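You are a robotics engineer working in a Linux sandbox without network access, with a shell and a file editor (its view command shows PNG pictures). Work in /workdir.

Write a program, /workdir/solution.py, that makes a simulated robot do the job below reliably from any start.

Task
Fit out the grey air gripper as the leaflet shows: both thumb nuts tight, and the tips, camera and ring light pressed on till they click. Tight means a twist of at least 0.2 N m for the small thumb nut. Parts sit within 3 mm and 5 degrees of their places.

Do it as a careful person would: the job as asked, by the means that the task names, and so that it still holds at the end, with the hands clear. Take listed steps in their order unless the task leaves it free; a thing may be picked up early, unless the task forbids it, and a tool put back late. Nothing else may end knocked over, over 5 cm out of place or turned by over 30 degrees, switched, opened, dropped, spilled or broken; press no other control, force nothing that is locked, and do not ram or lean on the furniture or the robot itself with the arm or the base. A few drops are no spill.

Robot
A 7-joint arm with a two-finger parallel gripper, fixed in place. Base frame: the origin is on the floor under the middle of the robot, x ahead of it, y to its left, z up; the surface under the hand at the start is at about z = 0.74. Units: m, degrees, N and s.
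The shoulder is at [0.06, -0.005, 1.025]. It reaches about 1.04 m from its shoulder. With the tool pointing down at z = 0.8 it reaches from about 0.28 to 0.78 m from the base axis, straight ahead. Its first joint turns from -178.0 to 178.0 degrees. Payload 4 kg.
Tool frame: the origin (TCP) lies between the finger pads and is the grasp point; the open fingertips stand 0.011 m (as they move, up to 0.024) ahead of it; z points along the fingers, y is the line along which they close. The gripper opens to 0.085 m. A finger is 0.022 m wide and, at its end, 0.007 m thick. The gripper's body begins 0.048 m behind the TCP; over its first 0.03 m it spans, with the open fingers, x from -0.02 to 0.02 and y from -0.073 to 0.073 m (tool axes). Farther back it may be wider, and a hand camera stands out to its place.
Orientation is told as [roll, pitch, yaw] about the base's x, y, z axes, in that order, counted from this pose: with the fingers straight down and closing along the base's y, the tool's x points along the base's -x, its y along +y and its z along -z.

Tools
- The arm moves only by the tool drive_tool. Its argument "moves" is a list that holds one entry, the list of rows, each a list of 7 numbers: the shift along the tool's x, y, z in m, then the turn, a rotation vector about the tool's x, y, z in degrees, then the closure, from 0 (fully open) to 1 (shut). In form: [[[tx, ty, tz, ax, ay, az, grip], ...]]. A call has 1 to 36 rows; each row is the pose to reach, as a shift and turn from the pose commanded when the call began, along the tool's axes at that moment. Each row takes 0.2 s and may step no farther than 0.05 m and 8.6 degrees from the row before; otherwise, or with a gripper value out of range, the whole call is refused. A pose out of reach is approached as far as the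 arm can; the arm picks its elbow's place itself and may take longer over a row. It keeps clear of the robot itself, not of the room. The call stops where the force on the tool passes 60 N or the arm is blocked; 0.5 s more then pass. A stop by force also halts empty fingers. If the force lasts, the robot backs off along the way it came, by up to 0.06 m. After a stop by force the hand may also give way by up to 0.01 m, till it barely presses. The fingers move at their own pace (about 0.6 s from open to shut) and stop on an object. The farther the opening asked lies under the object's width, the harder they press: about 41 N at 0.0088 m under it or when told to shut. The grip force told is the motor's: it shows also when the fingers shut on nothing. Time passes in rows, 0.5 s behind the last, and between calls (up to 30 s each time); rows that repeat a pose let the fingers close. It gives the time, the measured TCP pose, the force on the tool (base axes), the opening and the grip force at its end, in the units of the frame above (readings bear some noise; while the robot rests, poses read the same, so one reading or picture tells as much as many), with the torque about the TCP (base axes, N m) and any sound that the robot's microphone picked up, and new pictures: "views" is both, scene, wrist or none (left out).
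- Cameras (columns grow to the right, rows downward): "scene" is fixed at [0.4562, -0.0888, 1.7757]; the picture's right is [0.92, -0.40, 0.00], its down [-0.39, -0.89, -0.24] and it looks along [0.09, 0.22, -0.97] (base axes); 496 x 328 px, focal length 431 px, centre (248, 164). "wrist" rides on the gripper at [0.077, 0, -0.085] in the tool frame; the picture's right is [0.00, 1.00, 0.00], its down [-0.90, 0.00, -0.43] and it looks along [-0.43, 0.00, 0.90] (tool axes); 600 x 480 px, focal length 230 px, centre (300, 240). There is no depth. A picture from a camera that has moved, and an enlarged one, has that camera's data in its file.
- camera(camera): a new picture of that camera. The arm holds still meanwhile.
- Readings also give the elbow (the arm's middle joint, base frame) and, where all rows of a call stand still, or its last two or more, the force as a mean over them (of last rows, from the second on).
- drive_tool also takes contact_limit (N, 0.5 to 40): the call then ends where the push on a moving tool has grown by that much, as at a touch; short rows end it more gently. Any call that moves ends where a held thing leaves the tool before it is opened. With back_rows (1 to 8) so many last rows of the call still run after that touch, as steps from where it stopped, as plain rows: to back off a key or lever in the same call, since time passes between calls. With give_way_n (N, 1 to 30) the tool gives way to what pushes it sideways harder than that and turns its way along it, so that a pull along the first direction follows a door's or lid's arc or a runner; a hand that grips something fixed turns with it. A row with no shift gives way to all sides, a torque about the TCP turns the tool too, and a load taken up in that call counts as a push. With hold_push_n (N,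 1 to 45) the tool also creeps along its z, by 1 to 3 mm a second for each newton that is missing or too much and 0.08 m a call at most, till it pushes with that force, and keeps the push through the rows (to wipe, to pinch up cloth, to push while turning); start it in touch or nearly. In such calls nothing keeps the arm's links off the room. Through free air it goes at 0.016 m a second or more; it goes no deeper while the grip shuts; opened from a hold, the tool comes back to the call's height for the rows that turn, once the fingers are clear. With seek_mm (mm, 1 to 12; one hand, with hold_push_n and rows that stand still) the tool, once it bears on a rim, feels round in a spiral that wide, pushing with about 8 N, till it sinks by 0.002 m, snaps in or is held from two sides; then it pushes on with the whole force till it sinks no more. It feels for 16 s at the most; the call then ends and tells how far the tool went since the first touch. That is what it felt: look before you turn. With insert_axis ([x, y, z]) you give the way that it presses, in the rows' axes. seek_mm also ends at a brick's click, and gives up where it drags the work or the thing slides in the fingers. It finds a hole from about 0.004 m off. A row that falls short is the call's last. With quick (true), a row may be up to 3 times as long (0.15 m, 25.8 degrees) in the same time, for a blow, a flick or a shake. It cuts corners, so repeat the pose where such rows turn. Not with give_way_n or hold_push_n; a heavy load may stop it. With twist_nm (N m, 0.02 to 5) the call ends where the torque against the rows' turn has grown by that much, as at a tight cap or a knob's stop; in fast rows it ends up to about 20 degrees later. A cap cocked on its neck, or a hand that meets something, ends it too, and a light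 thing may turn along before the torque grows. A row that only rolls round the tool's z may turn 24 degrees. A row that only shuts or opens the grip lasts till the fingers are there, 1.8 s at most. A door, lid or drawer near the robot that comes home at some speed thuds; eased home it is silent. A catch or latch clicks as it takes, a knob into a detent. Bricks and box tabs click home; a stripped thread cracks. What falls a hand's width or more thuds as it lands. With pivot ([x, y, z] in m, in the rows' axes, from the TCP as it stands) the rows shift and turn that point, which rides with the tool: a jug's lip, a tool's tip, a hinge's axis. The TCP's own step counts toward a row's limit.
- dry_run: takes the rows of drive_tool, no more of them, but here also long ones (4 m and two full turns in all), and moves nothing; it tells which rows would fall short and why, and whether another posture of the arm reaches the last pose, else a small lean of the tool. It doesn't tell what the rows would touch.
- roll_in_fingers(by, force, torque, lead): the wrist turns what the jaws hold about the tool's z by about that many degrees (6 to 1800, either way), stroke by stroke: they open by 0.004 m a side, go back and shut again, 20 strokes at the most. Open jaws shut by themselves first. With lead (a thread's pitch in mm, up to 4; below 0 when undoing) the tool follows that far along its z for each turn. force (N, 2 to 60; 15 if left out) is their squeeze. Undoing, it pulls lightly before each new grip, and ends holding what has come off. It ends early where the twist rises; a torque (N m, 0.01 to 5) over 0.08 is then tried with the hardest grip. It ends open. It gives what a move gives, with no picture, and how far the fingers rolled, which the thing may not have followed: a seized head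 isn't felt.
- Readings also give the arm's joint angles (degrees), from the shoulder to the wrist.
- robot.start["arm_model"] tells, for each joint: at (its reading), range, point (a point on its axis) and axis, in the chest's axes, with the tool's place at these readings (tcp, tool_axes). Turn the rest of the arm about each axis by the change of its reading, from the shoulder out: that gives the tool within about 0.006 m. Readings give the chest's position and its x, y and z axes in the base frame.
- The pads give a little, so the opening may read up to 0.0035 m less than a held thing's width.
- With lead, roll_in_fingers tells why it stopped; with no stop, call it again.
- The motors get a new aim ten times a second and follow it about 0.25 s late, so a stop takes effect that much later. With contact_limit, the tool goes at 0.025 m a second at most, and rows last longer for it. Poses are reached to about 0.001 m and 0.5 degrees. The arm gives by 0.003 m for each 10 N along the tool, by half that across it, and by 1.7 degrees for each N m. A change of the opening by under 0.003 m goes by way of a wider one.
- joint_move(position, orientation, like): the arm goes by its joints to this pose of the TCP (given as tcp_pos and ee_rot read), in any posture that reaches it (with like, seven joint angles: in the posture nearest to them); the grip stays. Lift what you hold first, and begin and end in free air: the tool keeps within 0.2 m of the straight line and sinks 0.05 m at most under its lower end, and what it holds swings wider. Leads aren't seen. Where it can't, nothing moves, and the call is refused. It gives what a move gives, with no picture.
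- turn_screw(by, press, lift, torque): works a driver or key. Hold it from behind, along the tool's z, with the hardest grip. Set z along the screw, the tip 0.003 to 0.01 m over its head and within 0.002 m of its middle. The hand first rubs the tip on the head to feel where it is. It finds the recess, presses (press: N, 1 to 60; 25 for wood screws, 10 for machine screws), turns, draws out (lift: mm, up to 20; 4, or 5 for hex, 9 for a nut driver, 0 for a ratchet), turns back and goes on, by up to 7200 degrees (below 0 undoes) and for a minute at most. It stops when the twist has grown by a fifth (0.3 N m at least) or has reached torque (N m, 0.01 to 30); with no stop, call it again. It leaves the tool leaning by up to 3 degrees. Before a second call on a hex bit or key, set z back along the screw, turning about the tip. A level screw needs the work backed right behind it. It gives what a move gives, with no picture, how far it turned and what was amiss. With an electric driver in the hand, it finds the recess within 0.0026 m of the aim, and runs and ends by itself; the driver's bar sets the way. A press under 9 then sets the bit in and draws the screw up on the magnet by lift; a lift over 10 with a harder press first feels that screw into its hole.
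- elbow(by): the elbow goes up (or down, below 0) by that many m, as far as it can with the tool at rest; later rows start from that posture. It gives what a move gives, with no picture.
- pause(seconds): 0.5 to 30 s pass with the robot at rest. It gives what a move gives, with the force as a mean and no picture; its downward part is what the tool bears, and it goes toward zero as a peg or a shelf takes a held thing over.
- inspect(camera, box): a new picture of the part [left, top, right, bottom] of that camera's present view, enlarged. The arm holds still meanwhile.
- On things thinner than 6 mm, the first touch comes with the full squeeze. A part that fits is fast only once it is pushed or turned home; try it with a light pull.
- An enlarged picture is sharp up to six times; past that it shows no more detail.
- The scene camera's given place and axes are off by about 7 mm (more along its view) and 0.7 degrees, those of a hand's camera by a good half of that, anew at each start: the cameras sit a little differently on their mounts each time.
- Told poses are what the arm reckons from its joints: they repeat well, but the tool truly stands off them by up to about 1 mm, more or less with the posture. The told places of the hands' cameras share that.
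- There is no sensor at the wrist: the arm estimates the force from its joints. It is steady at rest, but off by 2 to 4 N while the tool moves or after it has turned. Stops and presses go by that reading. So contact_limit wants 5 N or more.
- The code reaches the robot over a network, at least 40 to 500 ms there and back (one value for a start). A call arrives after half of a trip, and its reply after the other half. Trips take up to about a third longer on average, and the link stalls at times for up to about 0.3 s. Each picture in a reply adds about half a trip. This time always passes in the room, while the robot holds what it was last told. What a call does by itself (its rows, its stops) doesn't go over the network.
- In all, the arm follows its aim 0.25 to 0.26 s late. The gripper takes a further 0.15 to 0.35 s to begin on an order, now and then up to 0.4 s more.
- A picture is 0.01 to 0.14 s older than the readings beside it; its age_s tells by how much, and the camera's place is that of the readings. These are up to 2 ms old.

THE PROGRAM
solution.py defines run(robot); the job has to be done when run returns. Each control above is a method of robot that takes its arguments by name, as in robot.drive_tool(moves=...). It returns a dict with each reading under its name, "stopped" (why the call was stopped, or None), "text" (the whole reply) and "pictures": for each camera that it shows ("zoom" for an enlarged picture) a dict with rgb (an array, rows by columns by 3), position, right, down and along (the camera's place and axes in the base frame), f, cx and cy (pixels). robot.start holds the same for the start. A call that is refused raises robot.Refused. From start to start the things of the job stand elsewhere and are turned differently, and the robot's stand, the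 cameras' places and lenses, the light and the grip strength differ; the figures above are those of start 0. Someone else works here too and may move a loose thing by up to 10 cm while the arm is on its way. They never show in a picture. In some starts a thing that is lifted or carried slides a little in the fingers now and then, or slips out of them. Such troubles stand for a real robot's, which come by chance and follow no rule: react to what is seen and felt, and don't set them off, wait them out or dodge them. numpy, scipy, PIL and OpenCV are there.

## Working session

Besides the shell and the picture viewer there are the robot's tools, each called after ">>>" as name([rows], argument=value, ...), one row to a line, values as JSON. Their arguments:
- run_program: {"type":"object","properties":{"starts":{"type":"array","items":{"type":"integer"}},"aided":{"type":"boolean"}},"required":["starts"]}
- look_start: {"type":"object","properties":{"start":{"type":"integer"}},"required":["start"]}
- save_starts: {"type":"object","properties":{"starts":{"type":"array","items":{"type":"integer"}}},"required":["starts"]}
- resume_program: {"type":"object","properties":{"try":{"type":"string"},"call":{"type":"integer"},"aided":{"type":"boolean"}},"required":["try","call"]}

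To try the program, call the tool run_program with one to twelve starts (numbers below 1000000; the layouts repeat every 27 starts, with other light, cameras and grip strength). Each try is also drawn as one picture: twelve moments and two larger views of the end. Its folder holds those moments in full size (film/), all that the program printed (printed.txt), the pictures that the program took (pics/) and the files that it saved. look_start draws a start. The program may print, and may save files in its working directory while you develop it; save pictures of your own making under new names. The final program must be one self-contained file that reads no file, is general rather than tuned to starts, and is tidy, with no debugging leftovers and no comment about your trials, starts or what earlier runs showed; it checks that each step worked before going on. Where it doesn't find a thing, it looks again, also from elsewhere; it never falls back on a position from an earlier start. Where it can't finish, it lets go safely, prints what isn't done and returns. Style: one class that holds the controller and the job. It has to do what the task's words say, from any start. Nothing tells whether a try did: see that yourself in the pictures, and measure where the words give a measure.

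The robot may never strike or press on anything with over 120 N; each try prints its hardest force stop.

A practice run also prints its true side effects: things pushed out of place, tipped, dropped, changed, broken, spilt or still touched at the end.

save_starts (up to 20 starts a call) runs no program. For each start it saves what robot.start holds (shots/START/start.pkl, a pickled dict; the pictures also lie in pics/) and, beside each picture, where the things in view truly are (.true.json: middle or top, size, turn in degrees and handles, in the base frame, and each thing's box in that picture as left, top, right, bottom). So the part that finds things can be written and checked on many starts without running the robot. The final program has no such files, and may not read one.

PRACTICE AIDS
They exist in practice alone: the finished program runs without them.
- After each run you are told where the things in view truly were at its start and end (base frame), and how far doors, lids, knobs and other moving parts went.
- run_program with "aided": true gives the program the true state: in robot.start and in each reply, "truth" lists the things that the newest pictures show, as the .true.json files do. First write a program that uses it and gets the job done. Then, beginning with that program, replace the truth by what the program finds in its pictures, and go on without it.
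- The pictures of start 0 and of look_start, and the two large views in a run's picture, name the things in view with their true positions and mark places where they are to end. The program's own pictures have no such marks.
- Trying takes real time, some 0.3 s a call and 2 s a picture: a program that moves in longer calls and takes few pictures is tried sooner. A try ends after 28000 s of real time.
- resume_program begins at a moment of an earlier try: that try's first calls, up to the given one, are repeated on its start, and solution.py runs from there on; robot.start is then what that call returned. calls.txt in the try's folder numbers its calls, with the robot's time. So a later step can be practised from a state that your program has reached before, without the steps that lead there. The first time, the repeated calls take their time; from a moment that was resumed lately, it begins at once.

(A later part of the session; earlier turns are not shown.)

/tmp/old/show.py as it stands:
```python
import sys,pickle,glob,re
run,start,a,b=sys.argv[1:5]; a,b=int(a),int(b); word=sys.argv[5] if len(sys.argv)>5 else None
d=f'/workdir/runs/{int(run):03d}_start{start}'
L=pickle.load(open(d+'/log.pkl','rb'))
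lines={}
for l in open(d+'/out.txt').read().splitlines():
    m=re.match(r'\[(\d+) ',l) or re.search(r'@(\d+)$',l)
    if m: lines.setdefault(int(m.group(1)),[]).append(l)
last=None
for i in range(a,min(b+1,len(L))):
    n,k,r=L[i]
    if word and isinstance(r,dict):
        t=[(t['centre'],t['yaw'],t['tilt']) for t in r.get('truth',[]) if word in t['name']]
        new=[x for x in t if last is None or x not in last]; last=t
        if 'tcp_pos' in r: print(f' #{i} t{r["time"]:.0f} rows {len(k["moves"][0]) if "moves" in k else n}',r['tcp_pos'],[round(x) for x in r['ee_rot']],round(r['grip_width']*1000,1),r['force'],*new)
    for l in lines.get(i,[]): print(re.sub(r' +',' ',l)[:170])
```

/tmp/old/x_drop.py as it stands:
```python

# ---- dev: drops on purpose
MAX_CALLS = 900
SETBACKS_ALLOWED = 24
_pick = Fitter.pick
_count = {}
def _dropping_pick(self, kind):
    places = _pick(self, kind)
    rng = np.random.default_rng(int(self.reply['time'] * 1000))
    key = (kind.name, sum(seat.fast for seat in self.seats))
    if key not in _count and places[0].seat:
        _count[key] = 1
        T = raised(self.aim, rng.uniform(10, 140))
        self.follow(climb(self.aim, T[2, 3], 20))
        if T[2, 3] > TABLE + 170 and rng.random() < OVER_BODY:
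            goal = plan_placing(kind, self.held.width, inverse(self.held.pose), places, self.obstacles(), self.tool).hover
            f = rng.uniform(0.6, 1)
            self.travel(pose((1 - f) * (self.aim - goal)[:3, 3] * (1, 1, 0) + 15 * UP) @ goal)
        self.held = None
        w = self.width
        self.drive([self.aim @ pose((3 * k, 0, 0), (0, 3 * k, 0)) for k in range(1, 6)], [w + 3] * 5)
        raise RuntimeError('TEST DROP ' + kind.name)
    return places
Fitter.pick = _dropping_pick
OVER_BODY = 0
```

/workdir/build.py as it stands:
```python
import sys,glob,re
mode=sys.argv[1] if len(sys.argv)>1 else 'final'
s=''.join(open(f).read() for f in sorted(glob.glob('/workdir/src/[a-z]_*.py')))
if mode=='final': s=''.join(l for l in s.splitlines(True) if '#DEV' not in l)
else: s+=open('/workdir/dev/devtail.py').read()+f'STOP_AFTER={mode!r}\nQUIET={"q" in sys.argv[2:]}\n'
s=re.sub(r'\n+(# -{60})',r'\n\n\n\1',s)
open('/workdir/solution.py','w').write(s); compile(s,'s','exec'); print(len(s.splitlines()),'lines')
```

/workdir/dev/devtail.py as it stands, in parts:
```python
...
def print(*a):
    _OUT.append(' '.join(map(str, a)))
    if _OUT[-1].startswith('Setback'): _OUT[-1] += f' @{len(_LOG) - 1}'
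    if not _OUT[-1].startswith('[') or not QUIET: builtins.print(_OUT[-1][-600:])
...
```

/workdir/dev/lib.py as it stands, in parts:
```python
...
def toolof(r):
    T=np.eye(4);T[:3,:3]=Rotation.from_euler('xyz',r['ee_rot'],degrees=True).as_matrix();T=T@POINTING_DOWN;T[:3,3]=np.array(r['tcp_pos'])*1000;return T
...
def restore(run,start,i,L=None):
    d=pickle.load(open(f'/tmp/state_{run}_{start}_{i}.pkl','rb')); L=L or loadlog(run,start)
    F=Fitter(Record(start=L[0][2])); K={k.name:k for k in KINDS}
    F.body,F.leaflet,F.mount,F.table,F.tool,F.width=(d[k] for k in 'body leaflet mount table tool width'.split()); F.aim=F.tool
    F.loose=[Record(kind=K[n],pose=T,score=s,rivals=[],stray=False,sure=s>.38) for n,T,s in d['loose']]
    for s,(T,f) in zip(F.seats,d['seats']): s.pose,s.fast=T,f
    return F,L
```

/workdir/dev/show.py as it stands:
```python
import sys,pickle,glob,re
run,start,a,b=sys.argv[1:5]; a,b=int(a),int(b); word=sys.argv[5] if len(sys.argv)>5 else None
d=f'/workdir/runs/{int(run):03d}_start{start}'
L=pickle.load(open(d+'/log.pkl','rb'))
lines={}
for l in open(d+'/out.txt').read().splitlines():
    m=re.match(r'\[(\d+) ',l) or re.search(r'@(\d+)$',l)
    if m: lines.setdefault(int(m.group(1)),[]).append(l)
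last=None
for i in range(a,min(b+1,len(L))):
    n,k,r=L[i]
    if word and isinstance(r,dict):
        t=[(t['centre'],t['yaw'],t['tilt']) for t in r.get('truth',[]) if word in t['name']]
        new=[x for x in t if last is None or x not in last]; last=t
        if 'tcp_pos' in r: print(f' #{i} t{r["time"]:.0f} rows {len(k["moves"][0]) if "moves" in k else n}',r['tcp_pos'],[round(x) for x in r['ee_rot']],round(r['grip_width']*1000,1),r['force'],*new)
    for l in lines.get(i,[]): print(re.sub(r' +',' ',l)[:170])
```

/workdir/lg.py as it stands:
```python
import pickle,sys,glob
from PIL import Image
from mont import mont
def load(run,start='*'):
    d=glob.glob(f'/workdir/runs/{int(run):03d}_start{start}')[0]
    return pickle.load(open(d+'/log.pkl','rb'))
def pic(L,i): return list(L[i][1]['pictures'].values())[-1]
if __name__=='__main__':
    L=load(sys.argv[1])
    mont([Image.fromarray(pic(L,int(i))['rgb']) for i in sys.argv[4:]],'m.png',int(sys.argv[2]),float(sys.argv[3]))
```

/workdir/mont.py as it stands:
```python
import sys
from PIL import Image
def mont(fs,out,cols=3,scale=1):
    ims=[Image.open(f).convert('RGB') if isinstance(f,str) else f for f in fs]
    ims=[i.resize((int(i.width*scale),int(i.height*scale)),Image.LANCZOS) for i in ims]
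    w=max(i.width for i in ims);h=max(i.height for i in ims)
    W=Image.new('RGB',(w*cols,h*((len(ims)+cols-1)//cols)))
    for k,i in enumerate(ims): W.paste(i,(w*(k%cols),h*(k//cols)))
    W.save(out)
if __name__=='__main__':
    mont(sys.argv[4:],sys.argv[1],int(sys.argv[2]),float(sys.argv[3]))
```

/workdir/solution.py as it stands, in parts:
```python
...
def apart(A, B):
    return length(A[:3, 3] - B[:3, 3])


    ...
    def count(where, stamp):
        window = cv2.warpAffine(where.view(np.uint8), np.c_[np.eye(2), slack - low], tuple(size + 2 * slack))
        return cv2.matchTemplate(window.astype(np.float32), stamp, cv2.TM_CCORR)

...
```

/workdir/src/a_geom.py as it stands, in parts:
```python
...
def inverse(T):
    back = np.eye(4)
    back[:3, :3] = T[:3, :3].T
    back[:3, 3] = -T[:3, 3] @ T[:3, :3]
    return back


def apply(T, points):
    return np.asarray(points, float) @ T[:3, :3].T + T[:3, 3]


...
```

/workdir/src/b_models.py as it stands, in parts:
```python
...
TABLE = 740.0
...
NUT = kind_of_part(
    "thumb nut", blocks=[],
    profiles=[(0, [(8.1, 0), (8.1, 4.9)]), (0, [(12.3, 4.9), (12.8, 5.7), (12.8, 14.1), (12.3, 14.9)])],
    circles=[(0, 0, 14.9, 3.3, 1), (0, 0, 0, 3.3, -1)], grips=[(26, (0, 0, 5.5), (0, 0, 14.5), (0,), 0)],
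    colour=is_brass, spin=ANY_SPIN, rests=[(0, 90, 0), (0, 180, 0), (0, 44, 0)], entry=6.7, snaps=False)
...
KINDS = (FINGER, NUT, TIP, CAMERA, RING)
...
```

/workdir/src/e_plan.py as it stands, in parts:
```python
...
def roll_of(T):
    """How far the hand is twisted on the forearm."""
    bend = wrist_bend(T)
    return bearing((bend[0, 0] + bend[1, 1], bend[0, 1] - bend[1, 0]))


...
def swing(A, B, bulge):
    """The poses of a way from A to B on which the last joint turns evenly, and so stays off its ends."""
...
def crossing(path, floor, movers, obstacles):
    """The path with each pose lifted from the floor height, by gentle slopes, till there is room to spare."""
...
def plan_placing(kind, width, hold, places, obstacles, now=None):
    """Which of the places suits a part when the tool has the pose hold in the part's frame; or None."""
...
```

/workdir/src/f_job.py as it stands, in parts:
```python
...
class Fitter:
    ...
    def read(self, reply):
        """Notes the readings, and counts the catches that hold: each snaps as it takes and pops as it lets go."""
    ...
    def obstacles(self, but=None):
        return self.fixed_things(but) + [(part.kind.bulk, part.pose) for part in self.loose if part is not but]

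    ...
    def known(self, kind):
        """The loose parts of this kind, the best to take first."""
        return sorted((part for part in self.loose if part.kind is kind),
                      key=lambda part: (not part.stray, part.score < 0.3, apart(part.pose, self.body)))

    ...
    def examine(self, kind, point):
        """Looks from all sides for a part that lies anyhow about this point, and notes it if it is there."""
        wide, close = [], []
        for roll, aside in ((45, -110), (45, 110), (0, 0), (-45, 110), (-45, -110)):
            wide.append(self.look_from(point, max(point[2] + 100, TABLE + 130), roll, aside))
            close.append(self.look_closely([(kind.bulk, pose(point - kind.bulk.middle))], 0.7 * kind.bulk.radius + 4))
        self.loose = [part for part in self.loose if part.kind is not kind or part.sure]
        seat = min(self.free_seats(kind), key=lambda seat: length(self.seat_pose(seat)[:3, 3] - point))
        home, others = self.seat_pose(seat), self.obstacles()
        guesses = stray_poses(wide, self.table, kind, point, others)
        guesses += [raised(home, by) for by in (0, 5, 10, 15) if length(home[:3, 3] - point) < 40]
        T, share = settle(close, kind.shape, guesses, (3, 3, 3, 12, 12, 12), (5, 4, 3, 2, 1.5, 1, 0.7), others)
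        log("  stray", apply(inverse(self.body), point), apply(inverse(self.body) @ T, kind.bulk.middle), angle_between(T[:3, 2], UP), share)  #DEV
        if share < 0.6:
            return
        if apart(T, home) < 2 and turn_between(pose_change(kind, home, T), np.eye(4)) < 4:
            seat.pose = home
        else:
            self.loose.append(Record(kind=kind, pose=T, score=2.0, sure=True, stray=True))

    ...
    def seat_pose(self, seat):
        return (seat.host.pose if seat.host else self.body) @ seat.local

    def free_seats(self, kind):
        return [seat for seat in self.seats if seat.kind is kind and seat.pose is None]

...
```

```bash
cd /workdir && cat src/e_plan.py
```

```text
# ---------------------------------------------------------------------------- planning

OVER_PARTS = TABLE + 82.0
FINGER_ROOM = 10
HOVER = 18.0
AMPLE = 6.0
RULED_OUT = 100.0


def middle_of(part):
    return apply(part.pose, part.kind.bulk.middle)


def arm_at(T):
    """The places of the elbow and the wrist, with the elbow up."""
    wrist = T[:3, 3] - WRIST_BEHIND * T[:3, 2]
    span = length(wrist - SHOULDER)
    out = (wrist - SHOULDER) / span
    along = (UPPER_ARM ** 2 - FOREARM ** 2 + span ** 2) / (2 * span)
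    up = UP - out * out[2]
    return SHOULDER + along * out + up / length(up) * np.sqrt(max(UPPER_ARM ** 2 - along ** 2, 0)), wrist


def wrist_bend(T):
    """The tool's axes in those of the forearm, which has z along it and x upward."""
    elbow, wrist = arm_at(T)
    z = (wrist - elbow) / length(wrist - elbow)
    y = np.array([wrist[1] - SHOULDER[1], SHOULDER[0] - wrist[0], 0]) / length((wrist - SHOULDER)[:2])
    return np.array([np.cross(y, z), y, z]) @ T[:3, :3]


def roll_of(T):
    """How far the hand is twisted on the forearm."""
    bend = wrist_bend(T)
    return bearing((bend[0, 0] + bend[1, 1], bend[0, 1] - bend[1, 0]))


def with_roll(T, roll):
    return T @ level(0, 0, 0, roll_of(T) - roll)


def nearest_wrist(height):
    """How near to the arm's first axis the wrist may come at this height, with the upper arm leaning forward."""
    return 270 + 0.3 * height


def within_reach(T, reach=WRIST_REACH):
    """The pose, shifted level toward the shoulder or away from it, and with the wrist bent less, as far as need be."""
    span = T[:3, 3] - WRIST_BEHIND * T[:3, 2] - SHOULDER
    out = np.clip(length(span[:2]), nearest_wrist(span[2]), np.sqrt(max(reach ** 2 - span[2] ** 2, 1)))
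    T = pose(span * (1, 1, 0) * (out / length(span[:2]) - 1)) @ T
    elbow, wrist = arm_at(T)
    cosine = T[:3, 2] @ (wrist - elbow) / FOREARM
    if cosine > np.cos(np.radians(WRIST_BEND + 1)):
        return T
    axis = np.cross(T[:3, 2], wrist - elbow) @ T[:3, :3]
    return within_reach(T @ pose(turn=axis / length(axis) * (np.degrees(np.arccos(cosine)) - WRIST_BEND) / 2), reach)


def beyond(excess):
    """The cost of breaking a limit by that much."""
    return RULED_OUT + 10 * excess if excess > 0 else 0


def strain(T):
    """The cost of the arm's posture: joints near their ends, or a wrist that is straight or bent sideways."""
    up, side, ahead = wrist_bend(T)[:, 2]
    span = arm_at(T)[1] - SHOULDER
    last_joint = abs(roll_of(T) - bearing((max(-up, 0.5), side)))
    excesses = (length(span) - WRIST_REACH - 0.1, nearest_wrist(span[2]) - length(span[:2]) - 0.1, last_joint - 174,
                100 * (np.cos(np.radians(WRIST_BEND)) - ahead), 100 * (abs(side) - 0.2 - 2.5 * abs(up)))
    return (0.04 * max(last_joint - 110, 0) + 0.15 * max(last_joint - 150, 0) + 0.04 * max(length(span) - 685, 0)
            + 5 * max(0.35 + up, 0) + sum(map(beyond, excesses)))


def clearance(movers, T, obstacles, enough=AMPLE):
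    """The gap between what rides on the tool at T and the obstacles, all (shape, pose); no more than enough."""
    gap = enough
    middles = np.array([apply(P, thing.middle) for thing, P in obstacles])
    for mover, M in movers:
        back = inverse(T @ M)
        for away, (thing, P) in zip(distance(mover, apply(back, middles)), obstacles):
            if away - thing.radius < gap:
                for one, other, S in ((thing, mover, back @ P), (mover, thing, inverse(back @ P))):
                    points = apply(S, one.points)
                    points = points[((points > other.low - enough) & (points < other.high + enough)).all(1)]
                    if len(points):
                        gap = min(gap, distance(other, points).min())
    return gap


def path_clearance(movers, path, obstacles, enough=AMPLE):
    gap = enough
    for T in path:
        gap = clearance(movers, T, obstacles, gap)
        if gap < 1:
            break
    return gap


def squeeze(gap):
    """The cost of passing things with so small a gap."""
    return 20 / max(gap, 1.3) - 20 / AMPLE + beyond(1.3 - gap)


def blindness(T, points, obstacles):
    """The cost of having these points hidden from the hand's camera."""
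    lost = behind(obstacles, apply(T, HAND_EYE), points)
    return 6 * lost.mean() + 20 * (lost.mean() > 0.7)


def line(A, B, step, turn=7.5):
    """The poses after A on the straight way to B."""
    shift, spin = (inverse(A) @ B)[:3, 3], turn_of(inverse(A) @ B)
    count = int(max(length(shift) / step, length(spin) / turn)) + 1
    return [A @ pose(shift * k / count, spin * k / count) for k in range(1, count + 1)]


def climb(T, height, step):
    """The poses after T on the way up to that height, within reach."""
    return [within_reach(P) for P in line(T, raised(T, max(height - T[2, 3], 0)), step)]


def swing(A, B, bulge):
    """The poses of a way from A to B on which the last joint turns evenly, and so stays off its ends."""
    axis, shift = np.cross(A[:3, 2], B[:3, 2]), (B - A)[:3, 3]
    lean = axis / max(length(axis), 1e-9) * angle_between(A[:3, 2], B[:3, 2])
    aside = apply(level(0, 0, 0, bearing(shift)), (0, bulge, 0))
    rolls = roll_of(A), roll_of(B)
    count = int(max(length(shift + 3 * aside) / 38, turn_between(A, B) / 8)) + 1
    while True:
        path = []
        for share in np.linspace(0, 1, count + 1):
            T = pose(turn=lean * share) @ A
            T[:3, 3] = A[:3, 3] + share * shift + np.sin(np.pi * share) * aside
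            path.append(with_roll(within_reach(T), np.interp(share, (0, 1), rolls)))
        worst = max(map(turn_between, path, path[1:]))
        if worst < 8.2 or count > 150:
            return path
        count = int(count * worst / 8) + 1


def crossing(path, floor, movers, obstacles):
    """The path with each pose lifted from the floor height, by gentle slopes, till there is room to spare."""
    room = np.clip(apart(path[0], path[-1]) + 2 * turn_between(path[0], path[-1]), 1.2, 16)
    needs = np.array([max(T[2, 3] + OVER_PARTS - lowest(movers, T), floor) for T in path])
    needs[[0, -1]] = np.maximum(needs[[0, -1]], (path[0][2, 3], path[-1][2, 3]))
    rows = np.arange(len(path))
    while True:
        heights = (needs - 25 * np.maximum(abs(rows - rows[:, None]) - 1, 0)).max(1)
        lifted = [within_reach(raised(T, height - T[2, 3])) for T, height in zip(path, heights)]
        blocked = [clearance(movers, T, obstacles, room) < room for T in lifted]
        if not any(blocked):
            return lifted
        needs[blocked] = heights[blocked] + 8


def cheapest(trials):
    """The result, with its cost, of a trial that is about the cheapest; or None.

    A trial is (cost, steps). Its steps yield further costs and last the result; they run only while it may still win.
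    """
    queue = [(cost, number, steps) for number, (cost, steps) in enumerate(trials)]
    heapq.heapify(queue)
    while queue and queue[0][0] < RULED_OUT:
        cost, number, steps = queue[0]
        for step in steps:
            if isinstance(step, Record):
                step.cost = cost
                return step
            cost += step
            if cost > queue[0][0] + 0.5:
                break
        heapq.heapreplace(queue, (cost, number, steps))
    return None


def way_out(T, movers, obstacles, sidesteps):
    """The best way up from T: one of the sidesteps, then a climb."""
    def steps(sidestep):
        corner = within_reach(pose(sidestep) @ T)
        yield beyond(strain(corner) - RULED_OUT)
        yield 0.5 * squeeze(path_clearance(movers, [corner] + climb(corner, TABLE + 210, 12), obstacles))
        yield from (beyond(least - clearance(movers, P, obstacles)) for P in line(T, corner, 5))
        yield Record(sidestep=corner[:3, 3] - T[:3, 3])

    least = min(clearance(movers, T, obstacles) - 0.4, 2)
    return cheapest((0.03 * length(sidestep), steps(sidestep)) for sidestep in sidesteps)


def hand(opening):
    return [(hand_shape(round(opening)), np.eye(4))]


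def hold_at(grip, yaw, tilt, shift, bite):
    """The tool's pose in a part's frame, and its cost. The bite is the share of the grip line that the pads pass."""
    frame = level(*grip.spots.mean(0), yaw) @ POINTING_DOWN @ pose(turn=(0, tilt, 0)) @ pose((shift, 0, 0))
    across, _, along = apply(inverse(frame), grip.spots).T
    depth = along.min() + bite * (np.ptp(along) + 2)
    borne = grip.span * np.mean(np.clip(np.min([10.5 - np.abs(across), depth - along, along - depth + 36], 0), 0, 1))
    share = min(borne / min(grip.span, 28), 1)
    return Record(pose=frame @ pose((0, 0, depth - tip_ahead(grip.width))), width=grip.width,
                  cost=grip.cost + 7 * (1 - share) ** 2 + 0.2 * abs(shift) + beyond(4 - borne))


@functools.lru_cache(None)
def usual_holds(name):
    return [hold for kind in KINDS if kind.name == name for grip in kind.grips
            for choice in itertools.product(grip.bearings, [-7, 7, *range(-180, 180, 15)], (0, -4, 4, -7.5, 7.5),
                                            (0.3, 0.45, 0.6, 0.72, 0.85, 1))
            if (hold := hold_at(grip, *choice)).cost < RULED_OUT]


def lean_cost(T):
    lean = np.degrees(np.arccos(np.clip(-T[2, 2], -1, 1)))
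    return 0.02 * lean + 0.0006 * lean ** 2 + beyond(lean - 66)


def plan_placing(kind, width, hold, places, obstacles, now=None):
    """Which of the places suits a part when the tool has the pose hold in the part's frame; or None."""
    def steps(place, T):
        hover = raised(T, kind.entry + HOVER)
        yield strain(T) + beyond(strain(hover) - RULED_OUT)
        yield beyond(TABLE + (1.4 if now is None else -3) - lowest(hand(width), T))
        yield 0.5 * squeeze(clearance(hand(width), T, obstacles))
        yield squeeze(path_clearance(hand(width + FINGER_ROOM), [raised(T, by) for by in (0, 12, 30, 55)], obstacles))
        yield 0.1 * blindness(hover, apply(place.pose, [UP * (kind.entry + 1)]), obstacles)
        yield Record(place=place, tool=T, hover=hover)

    def first_cost(T):
        return lean_cost(T) + (0 if now is None else 0.008 * turn_between(now, T) + 0.001 * apart(now, T))

    return cheapest((first_cost(place.pose @ hold), steps(place, place.pose @ hold)) for place in places)


def usual_grasps(part, worst):
    """(hold, opening, tool pose) for those of the usual holds that shut level and cost less than worst."""
    for hold, spin in itertools.product(usual_holds(part.kind.name), part.kind.spins):
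        T = part.pose @ spin @ hold.pose
        if abs(T[2, 1]) < 0.1 and T[2, 2] < -0.4 and hold.cost + lean_cost(T) < worst:
            yield hold, hold.width + FINGER_ROOM, T


def cramped_grasps(part, obstacles):
    """(hold, opening, tool pose) that are bred for the room round this part; the hand may also lean sideways."""
    def grasp(x, grip, yaw):
        hold = hold_at(grip, yaw + x[0], *x[1:4])
        pads = pose((0, 0, tip_ahead(grip.width)))
        return hold, grip.width + 7, part.pose @ hold.pose @ pads @ pose(turn=(x[4], 0, 0)) @ inverse(pads)

    def cost(*choice):
        hold, opening, T = grasp(*choice)
        gap = min(clearance(hand(opening), P, obstacles) for P in (T, within_reach(T @ pose((0, 0, -25)))))
        return (hold.cost + lean_cost(T) + strain(T) + squeeze(gap) + 20 * abs(T[2, 1])
                + beyond(TABLE + 1.6 - lowest(hand(opening) + hand(hold.width), T)))

    tilts = (-65, 65) if part.pose[2, 2] > 0.9 else (-180, 180)
    for grip in part.kind.grips:
        anyhow = part.kind.spin == ANY_SPIN or grip.round
        for yaw in range(0, 360, 90) if anyhow or part.kind.spin == 90 else grip.bearings:
            bounds = [(-45, 45) if anyhow else (-4, 4), tilts, (-8, 8), (0.2, 1), (-8, 8)]
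            bred = differential_evolution(cost, bounds, (grip, yaw), maxiter=25, popsize=6, polish=False, seed=0,
                                          x0=(0, 0, 0, 0.5, 0))
            yield from (grasp(x, grip, yaw) for x in bred.population)


def way_in(T, opening, part, obstacles):
    """How the hand gets down to T beside a part: from a hover, by way of a sidestep; or None."""
    backs = [-T[:3, 2], *(side * np.cross(T[:3, 1], UP) for side in (1, -1))]
    sidesteps = [3 * UP] + [3 * UP + back * by for back in backs for by in (15, 30, 50)]
    if way := way_out(T, hand(opening), obstacles, sidesteps):
        corner, top = pose(way.sidestep) @ T, apply(part.pose, part.kind.bulk.corners)[:, 2].max()
        way.hover = within_reach(raised(corner, max(max(OVER_PARTS, top + 12) - lowest(hand(opening), corner), 0)))
    return way


def plan_picking(part, grasps, places, obstacles, now):
    """The best of the grasps by which a part can leave the table and go to one of the places; or None."""
    kind, placings = part.kind, {}
    sideways = [apply(level(0, 0, 3, yaw), (by, 0, 0)) for yaw in range(0, 360, 30) for by in (10, 25, 50)]

    def steps(hold, opening, T):
        shut = hand(hold.width)
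        yield strain(T)
        yield beyond(TABLE + 1.4 - lowest(shut, T))
        room = clearance(hand(opening), T, obstacles)
        yield squeeze(room)
        yield beyond(-0.3 - clearance(shut, hold.pose, [(kind.bulk, np.eye(4))], 1))
        key = hold.pose.tobytes()
        if key not in placings:
            placings[key] = plan_placing(kind, hold.width, hold.pose, places, obstacles)
        yield placings[key].cost if placings[key] else RULED_OUT
        coming = way_in(T, opening, part, obstacles)
        yield coming.cost if coming else RULED_OUT
        yield blindness(coming.hover, apply(part.pose, kind.bulk.points[::4]), obstacles)
        leaving = way_out(T, shut + [(kind.bulk, inverse(hold.pose))], obstacles,
                          [3 * UP, 25 * UP, coming.sidestep] + sideways)
        yield leaving.cost if leaving else RULED_OUT
        yield Record(tool=T, hold=hold, opening=opening, coming=coming, leaving=leaving, room=room, places=places)

    return cheapest((hold.cost + lean_cost(T) + 20 * abs(T[2, 1]) + 0.006 * turn_between(now, T),
                     steps(hold, opening, T)) for hold, opening, T in grasps)


def room_at(spot, obstacles):
    """How far a spot on the table is from the things that stand on it or hang over it."""
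    column = [(*spot[:2], TABLE + z) for z in (15, 57)]
    return min(distance(thing, apply(inverse(P), column)).min() for thing, P in obstacles)


def plan_shoving(part, obstacles):
    """How a fingertip can shove a hemmed-in part to where there is more room; or None.

    The hand leans far over. It is shut, or else open with one finger over the other, which gets under an overhang.
    """
    spot, corners = middle_of(part), apply(part.pose, part.kind.bulk.corners)
    room = room_at(spot, obstacles)

    def pushers():
        for opening, rolls in ((0, (0, 90, 180, 270)), (FULL_OPENING, (90, 270))):
            for heading, lean, roll in itertools.product(range(0, 360, 6), (45, 60, 65, 70), rolls):
                T = level(0, 0, 0, heading) @ pose(turn=(0, -lean, 0)) @ POINTING_DOWN @ level(0, 0, 0, roll)
                nose = apply(T, (0, -np.sign(T[2, 1]) * opening / 2, tip_ahead(opening)))
                frame = level(*spot[:2], 0, heading)
                behind_part = apply(frame, (apply(inverse(frame), corners)[:, 0].min() - 2 - 6 * abs(T[2, 0]), 0, 0))
                yield level(*(behind_part - nose)[:2], TABLE + 2 - lowest(hand(opening), T)) @ T, opening, frame

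    def steps(T, opening, stroke):
        path = line(pose(stroke) @ T, T, 5)
        yield max(strain(T), strain(pose(stroke) @ T))
        gap = path_clearance(hand(opening), [pose(stroke) @ T] + path, obstacles)
        yield squeeze(gap)
        coming = way_in(T, opening, part, obstacles + [(part.kind.bulk, part.pose)])
        yield coming.cost if coming else RULED_OUT
        yield blindness(coming.hover, apply(part.pose, part.kind.bulk.points[::4]), obstacles)
        yield Record(tool=T, stroke=stroke, opening=opening, coming=coming, room=gap, places=None)

    trials = []
    for T, opening, frame in pushers():
        for ahead, aside in itertools.product((12, 17, 22, 28, 36, 50), (-7, 0, 7) * bool(strain(T) < RULED_OUT)):
            ends = apply(frame, [(ahead, 0, 0), (ahead, aside, 0)])
            gain = min(room_at(end, obstacles) for end in ends) - room
            if gain > 4:
                trials.append((300 / (gain + 2), steps(T, opening, ends[1] - frame[:3, 3])))
    return cheapest(trials)


def roomy_spot(near, obstacles):
    """A spot on the table in easy reach, with room all round it; the first obstacle is the body."""
    spots = apply(obstacles[0][1], [(x, y, 0) for x in range(-280, 281, 40) for y in range(-240, 1, 40)])
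    return min((spot for spot in spots if 400 < length((spot - SHOULDER)[:2]) < 640),
               key=lambda spot: max(110 - room_at(spot, obstacles), 0) + 0.1 * length(spot - near))


def table_places(kind, spot, rests):
    return [Record(pose=level(*spot[:2], 0, bearing(spot - SHOULDER) + yaw) @ rest @ level(0, 0, 0, spin), seat=None)
            for rest in rests for spin in range(0, 360, max(kind.spin, 180)) for yaw in range(0, 360, 30)]


def stopovers(part, obstacles):
    """Lists of places on the table that bring the part nearer to standing upright and free, the best list first.

    One hold rights a part by little more than a quarter turn: it is then left on its side, or to tip back on its foot.
    A part that lies across the arm's reach, with its top away from the body, is the easiest to stand up.
    """
    kind, spot, tilt = part.kind, roomy_spot(part.pose[:3, 3], obstacles), angle_between(part.pose[:3, 2], UP)
    yield table_places(kind, spot, [on_table(kind.bulk, (0, 90 if tilt > 155 else max(tilt - 105, 0), 0))])
    if tilt > 25:
        places = table_places(kind, spot, [max(kind.rests, key=lambda rest: rest[2, :3] @ part.pose[2, :3])])
        across = np.cross(UP, spot - SHOULDER) / length((spot - SHOULDER)[:2])
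        across *= np.sign(across @ (spot - obstacles[0][1][:3, 3]))
        best = max(place.pose[:3, 2] @ across for place in places)
        if part.pose[:3, 2] @ across < best - 0.1 or length((part.pose[:3, 3] - spot)[:2]) > 20:
            yield [place for place in places if place.pose[:3, 2] @ across > best - 0.01]


def plan_transfer(part, places, obstacles, now):
    """How to take a part straight to one of the places, or else to a free spot for a better hold; or None."""
    plan = plan_picking(part, usual_grasps(part, 3.6), places, obstacles, now) if places else None
    for bred in (False, True):
        if plan is None or plan.cost > (11 if bred else 6):
            grasps = list(cramped_grasps(part, obstacles) if bred else usual_grasps(part, RULED_OUT))
            others = (plan_picking(part, grasps, stopover, obstacles, now) for stopover in stopovers(part, obstacles))
            other = next(filter(None, others), None)
            if other and (plan is None or other.cost + 3 * (plan.places is places) < plan.cost):
                plan = other
    return plan


def pose_change(kind, old, new):
    """The least motion that takes a part from the old pose to one that looks like the new."""
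    yaw = bearing((inverse(new) @ old)[:, 0])
    if kind.spin != ANY_SPIN:
        yaw -= wrap(yaw, kind.spin)
    return new @ level(0, 0, 0, yaw) @ inverse(old)
```

```bash
cd /workdir && cat dev/x_drop.py dev/devtail.py dev/state.py; ls /tmp/state_* ; ps aux | grep python | head
```

```text
# ---- dev: drops on purpose, somewhere on the way
MAX_CALLS = 900
SETBACKS_ALLOWED = 18
_travel, _follow = Fitter.travel, Fitter.follow
_count = {}
def _dropping_travel(self, T):
    key = (self.held and self.held.kind.name, sum(seat.fast for seat in self.seats))
    rng = np.random.default_rng(int(self.reply['time'] * 1000))
    if not self.held or key in _count or _count.setdefault(key, rng.random()) > SHARE.get(key[0], 0.45):
        return _travel(self, T)
    kind, path = self.held.kind, []
    self.follow = path.extend
    _travel(self, T)
    del self.follow
    k = int(len(path) * rng.random() ** 0.7)
    path = (path + path[-1:] * 6)[:k + 6]
    self.held = None
    self.drive(path, [0] * k + [self.width + 3] * 6, views='wrist')
    self.drive([self.aim] * 3, [0] * 3, views='both')
    print('LANDED', np.round(apply(inverse(self.body), path[k + 1][:3, 3])).tolist(), [(np.round(apply(inverse(self.body), 1000 * np.array(t['centre']))).tolist(), t['tilt']) for t in self.reply['truth'] if kind.name in t['name']])
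    raise RuntimeError('TEST DROP ' + kind.name)
Fitter.travel = _dropping_travel
SHARE = {'thumb nut': 1}


# ---- dev only
import pickle, traceback, time as _time
np.set_printoptions(precision=2, suppress=True, linewidth=200)
_LOG = []
MAX_CALLS = 750
import builtins
_OUT = []
def print(*a):
    _OUT.append(' '.join(map(str, a)))
    if _OUT[-1].startswith('Setback'): _OUT[-1] += f' @{len(_LOG) - 1}'
    if not _OUT[-1].startswith('[') or not QUIET: builtins.print(_OUT[-1][-600:])
def log(*a):
    t = next((r.get('time') for _, _, r in reversed(_LOG) if isinstance(r, dict) and 'time' in r), 0)
    print(f"[{sum(isinstance(r, dict) for _, _, r in _LOG) - 1} {t:.0f}s]", *[f"{x:.2f}" if isinstance(x, (float, np.floating)) else x for x in a])
def _pack(r):
    r = dict(r)
    r['pictures'] = {k: {**p, 'rgb': cv2.imencode('.png', np.ascontiguousarray(p['rgb']))[1]} for k, p in (r.get('pictures') or {}).items()}
    return r
class _Proxy:
    def __init__(s, r):
        s.r = r; s.start = r.start; s.Refused = r.Refused; _LOG.append(('start', {}, _pack(r.start)))
    def __getattr__(s, n):
        def f(**k):
            if len(_LOG) > MAX_CALLS or _time.process_time() > 900: raise Exception('dev limit')
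            try:
                r = getattr(s.r, n)(**k)
            except s.Refused as e:
                _LOG.append((n, k, str(e))); raise
            _LOG.append((n, k, _pack(r)))
            extra = [l[:140] for l in r['text'].split('\n') if l.startswith(('heard', 'out of', 'stopped', 'row')) and 'as much as was asked' not in l and 'snap' not in l and 'rose to' not in l]
            if extra: log('   !', extra)
            return r
        return f
def run(robot):
    try:
        Fitter(_Proxy(robot)).work()
    except Exception:
        print(traceback.format_exc())
    pickle.dump(_LOG, open('log.pkl', 'wb'))
    open('out.txt', 'w').write('\n'.join(_OUT) + '\n')
# replays a logged run with the *given* sources up to a call and pickles the Fitter's state
import sys,glob,pickle
src,RUN,start=sys.argv[1:4]; stops=sorted(map(int,sys.argv[4:]))
from lib import *
for f in sorted(glob.glob(src+'/[a-z]_*.py')): exec(compile(open(f).read(),f,'exec'))
def log(*a): pass
STOP_AFTER=None
L=loadlog(RUN,start)
class Replay:
    class Refused(Exception): pass
    def __init__(s): s.i=0; s.start=L[0][2]
    def __getattr__(s,n):
        def f(**k):
            s.i+=1
            if s.i in stops:
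                d=dict(body=F.body,leaflet=F.leaflet,mount=F.mount,table=F.table,tool=F.tool,width=F.width,held=F.held and (F.held.kind.name,F.held.width,F.held.pose),
                       loose=[(p.kind.name,p.pose,p.score) for p in F.loose],seats=[(x.pose,x.fast) for x in F.seats])
                pickle.dump(d,open(f'/tmp/state_{RUN}_{start}_{s.i}.pkl','wb'))
                if s.i==stops[-1]: sys.exit()
            assert L[s.i][0]==n,(s.i,L[s.i][0],n)
            if isinstance(L[s.i][2],str): raise s.Refused(L[s.i][2])
            return L[s.i][2]
        return f
if 'TEST DROP' in open(glob.glob(f'/workdir/runs/{int(RUN):03d}_start{start}/out.txt')[0]).read(): exec(open('x_drop.py').read())
F=Fitter(Replay()); F.work()
/tmp/state_27_31_519.pkl
/tmp/state_27_42_412.pkl
/tmp/state_27_42_438.pkl
/tmp/state_27_44_51.pkl
/tmp/state_27_44_54.pkl
/tmp/state_27_44_57.pkl
/tmp/state_28_10_163.pkl
/tmp/state_28_10_240.pkl
/tmp/state_28_10_617.pkl
/tmp/state_28_39_389.pkl
/tmp/state_28_3_201.pkl
/tmp/state_28_42_220.pkl
/tmp/state_28_44_366.pkl
/tmp/state_28_5_359.pkl
/tmp/state_28_8_142.pkl
/tmp/state_28_8_180.pkl
/tmp/state_36_60_136.pkl
/tmp/state_38_22_134.pkl
/tmp/state_38_24_159.pkl
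/tmp/state_38_26_256.pkl
/tmp/state_38_26_257.pkl
/tmp/state_38_26_293.pkl
/tmp/state_38_26_294.pkl
/tmp/state_38_26_319.pkl
/tmp/state_38_26_320.pkl
/tmp/state_38_69_226.pkl
/tmp/state_41_205_225.pkl
/tmp/state_41_213_107.pkl
/tmp/state_41_213_133.pkl
agent     9543  0.0  0.0   4320  2700 ?        S    13:52   0:00 grep python
```

```bash
cd /workdir/dev && cat lib.py && python show.py 41 205 215 232
```

```text
import sys,pickle,json,time,glob; sys.path.insert(0,'/workdir')
for f in sorted(glob.glob('/workdir/src/[a-z]_*.py')): exec(compile(open(f).read(),f,'exec'))
from mont import mont; from PIL import Image
from lg import load,pic
np.set_printoptions(precision=2,suppress=True,linewidth=170)
def toolof(r):
    T=np.eye(4);T[:3,:3]=Rotation.from_euler('xyz',r['ee_rot'],degrees=True).as_matrix();T=T@POINTING_DOWN;T[:3,3]=np.array(r['tcp_pos'])*1000;return T
def camof(s):
    C=np.eye(4);C[:3]=np.c_[s['right'],s['down'],s['along'],s['position']*1000];return C
def outline(v,thing,T,im=None,col=(255,0,255)):
    im=v.rgb.copy() if im is None else im
    for p in thing.solids:
        q=apply(T,p)
        if q[:,2].min()>3: cv2.polylines(im,[cv2.convexHull(project(v,q).round().astype(np.int32))],True,col,1)
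    return im
def lastpose(L,i):
    while 'tcp_pos' not in L[i][1]: i-=1
    return L[i][1]
def log(*a): print(*[f"{x:.2f}" if isinstance(x,(float,np.floating)) else x for x in a])
STOP_AFTER=None
def loadlog(run,start='*'):
    L=pickle.load(open(glob.glob(f'/workdir/runs/{int(run):03d}_start{start}/log.pkl')[0],'rb'))
    for n,k,r in L:
        if isinstance(r,dict):
            for p in r['pictures'].values(): p['rgb']=cv2.imdecode(p['rgb'],1)
    return L
def restore(run,start,i,L=None):
    d=pickle.load(open(f'/tmp/state_{run}_{start}_{i}.pkl','rb')); L=L or loadlog(run,start)
    F=Fitter(Record(start=L[0][2])); K={k.name:k for k in KINDS}
    F.body,F.leaflet,F.mount,F.table,F.tool,F.width=(d[k] for k in 'body leaflet mount table tool width'.split()); F.aim=F.tool
    F.loose=[Record(kind=K[n],pose=T,score=s,rivals=[],stray=False,sure=s>.38) for n,T,s in d['loose']]
    for s,(T,f) in zip(F.seats,d['seats']): s.pose,s.fast=T,f
    return F,L
[216 497s] seat [ 0.11 0.03 -0.16] 0.02 0.74
[217 497s] seated [-0.16 0.27 -1.11] 0.00 0.99
[217 497s] nut left -0.11 True
[217 497s] pick thumb nut [ 587.92 -193.79 740. ] cost 0.22 w 26 lean 0.00 roll 47.80 room 6.00 [0. 0. 3.] [0. 0. 3.] direct
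[221 501s] part [ 588.06 -193.5 740. ] [0. 0. 4.13] 1.00 (0.92, 1.0)
[225 509s] grip 25.20 [0.44 0.5 0.27] [-1.1, 1.9, 0.4]
[227 516s] ! ['heard: thud, thud']
Setback: TEST DROP thumb nut @228
```

```bash
cd /workdir/dev && export OMP_NUM_THREADS=1 OPENBLAS_NUM_THREADS=1 && cat > t4.py <<'E'
from lib import *
F,L=restore(41,205,225)
d=pickle.load(open('/tmp/state_41_205_225.pkl','rb'))
K={k.name:k for k in KINDS}
F.held=Record(kind=K[d['held'][0]],width=d['held'][1],pose=d['held'][2])
F.tool=F.aim=toolof(L[225][2])
kind=F.held.kind
places=[Record(seat=seat, spin=spin, pose=F.seat_pose(seat) @ spin) for seat in F.free_seats(kind) for spin in kind.spins]
pl=plan_placing(kind,F.held.width,inverse(F.held.pose),places,F.obstacles(),F.tool)
T=pl.hover
print(apply(inverse(F.body),F.aim[:3,3]),apply(inverse(F.body),T[:3,3]),roll_of(F.aim),roll_of(T))
riders,obst=F.riders(),F.obstacles()
for bulge in (0,50,-50,100,-100,150,-150,200,-200):
    path=crossing(swing(F.aim,T,bulge),min(F.aim[2,3],T[2,3]),riders,obst)
    print(bulge,max(P[2,3] for P in path)-TABLE,[tuple(np.round(apply(inverse(F.body),P[:3,3])).astype(int).tolist()) for P in path][-7:])
E
python t4.py; grep -n LANDED ../runs/041_start205/out.txt
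```

```text
16:LANDED [22.0, 7.0, 181.0] [([29.0, -152.0, 33.0], 0), ([59.0, 78.0, 9.0], 92)]
36:LANDED [-153.0, -249.0, 114.0] [([-48.0, -0.0, 128.0], 0), ([-170.0, -237.0, 9.0], 92)]
57:LANDED [-66.0, 0.0, 161.0] [([-57.0, 4.0, 116.0], 67), ([294.0, -62.0, 7.0], 0)]
96:LANDED [31.0, -17.0, 210.0] [([66.0, -0.0, 110.0], 0), ([961.0, 14.0, -727.0], 90)]Traceback (most recent call last):
  File "/workdir/dev/t4.py", line 5, in <module>
    F.held=Record(kind=K[d['held'][0]],width=d['held'][1],pose=d['held'][2])
                         ~~~~~~~~~^^^
TypeError: 'NoneType' object is not subscriptable
```

```bash
cd /workdir/dev && export OMP_NUM_THREADS=1 OPENBLAS_NUM_THREADS=1 && python - <<'E'
s=open('t4.py').read()
s=s.replace("F.held=Record(kind=K[d['held'][0]],width=d['held'][1],pose=d['held'][2])\nF.tool=F.aim=toolof(L[225][2])","F.tool=F.aim=toolof(L[225][2]); nut=F.known(NUT)[0]; F.loose.remove(nut) if 0 else None; F.loose=[p for p in F.loose if p is not nut]; F.width=25.2\nF.held=Record(kind=NUT,width=26,pose=inverse(F.tool)@nut.pose)\nF.tool=F.aim=toolof(L[226][2])")
open('t4.py','w').write(s)
E
python t4.py
```

```text
[293.99 -62.89  60.6 ] [-66.64   0.18 161.8 ] 47.96342651949393 37.5494258932579
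0 209.79999999999995 [(150, -38, 152), (114, -31, 177), (78, -25, 202), (42, -19, 210), (5, -12, 210), (-31, -6, 210), (-67, 0, 210)]
50 209.79999999999995 [(122, -83, 119), (89, -77, 144), (57, -68, 169), (25, -54, 194), (-6, -38, 210), (-36, -19, 210), (-67, 0, 210)]
-50 209.79999999999995 [(139, 15, 160), (106, 20, 185), (72, 22, 210), (38, 20, 210), (4, 15, 210), (-31, 8, 210), (-67, 0, 210)]
100 201.79999999999995 [(83, -127, 110), (56, -116, 127), (30, -100, 152), (5, -80, 177), (-19, -55, 202), (-43, -28, 202), (-67, 0, 202)]
-100 209.79999999999995 [(117, 69, 119), (88, 68, 144), (59, 62, 169), (28, 51, 194), (-3, 36, 210), (-35, 19, 210), (-67, 0, 210)]
150 193.79999999999995 [(45, -160, 110), (25, -142, 119), (5, -120, 144), (-13, -94, 169), (-31, -64, 194), (-49, -33, 194), (-67, 0, 194)]
-150 193.79999999999995 [(92, 113, 111), (68, 103, 136), (42, 89, 161), (15, 70, 186), (-12, 49, 194), (-39, 25, 194), (-67, 0, 194)]
200 193.79999999999995 [(18, -185, 110), (3, -161, 119), (-12, -134, 144), (-26, -104, 169), (-40, -70, 194), (-53, -36, 194), (-67, 0, 194)]
-200 193.79999999999995 [(77, 125, 110), (54, 123, 119), (30, 108, 144), (7, 84, 169), (-17, 58, 194), (-42, 29, 194), (-67, 0, 194)]
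```

```bash
cd /workdir && python - <<'E'
s=open('src/f_job.py').read()
a="""        if share < 0.6:
            return
        if apart(T, home)"""
assert s.count(a)==1
s=s.replace(a,a.replace('0.6','0.52'))
open('src/f_job.py','w').write(s)
E
python build.py full q && cat dev/x_drop.py >> solution.py && rm -rf /tmp/src_042 && cp -r src /tmp/src_042
```

```text
1957 lines
```

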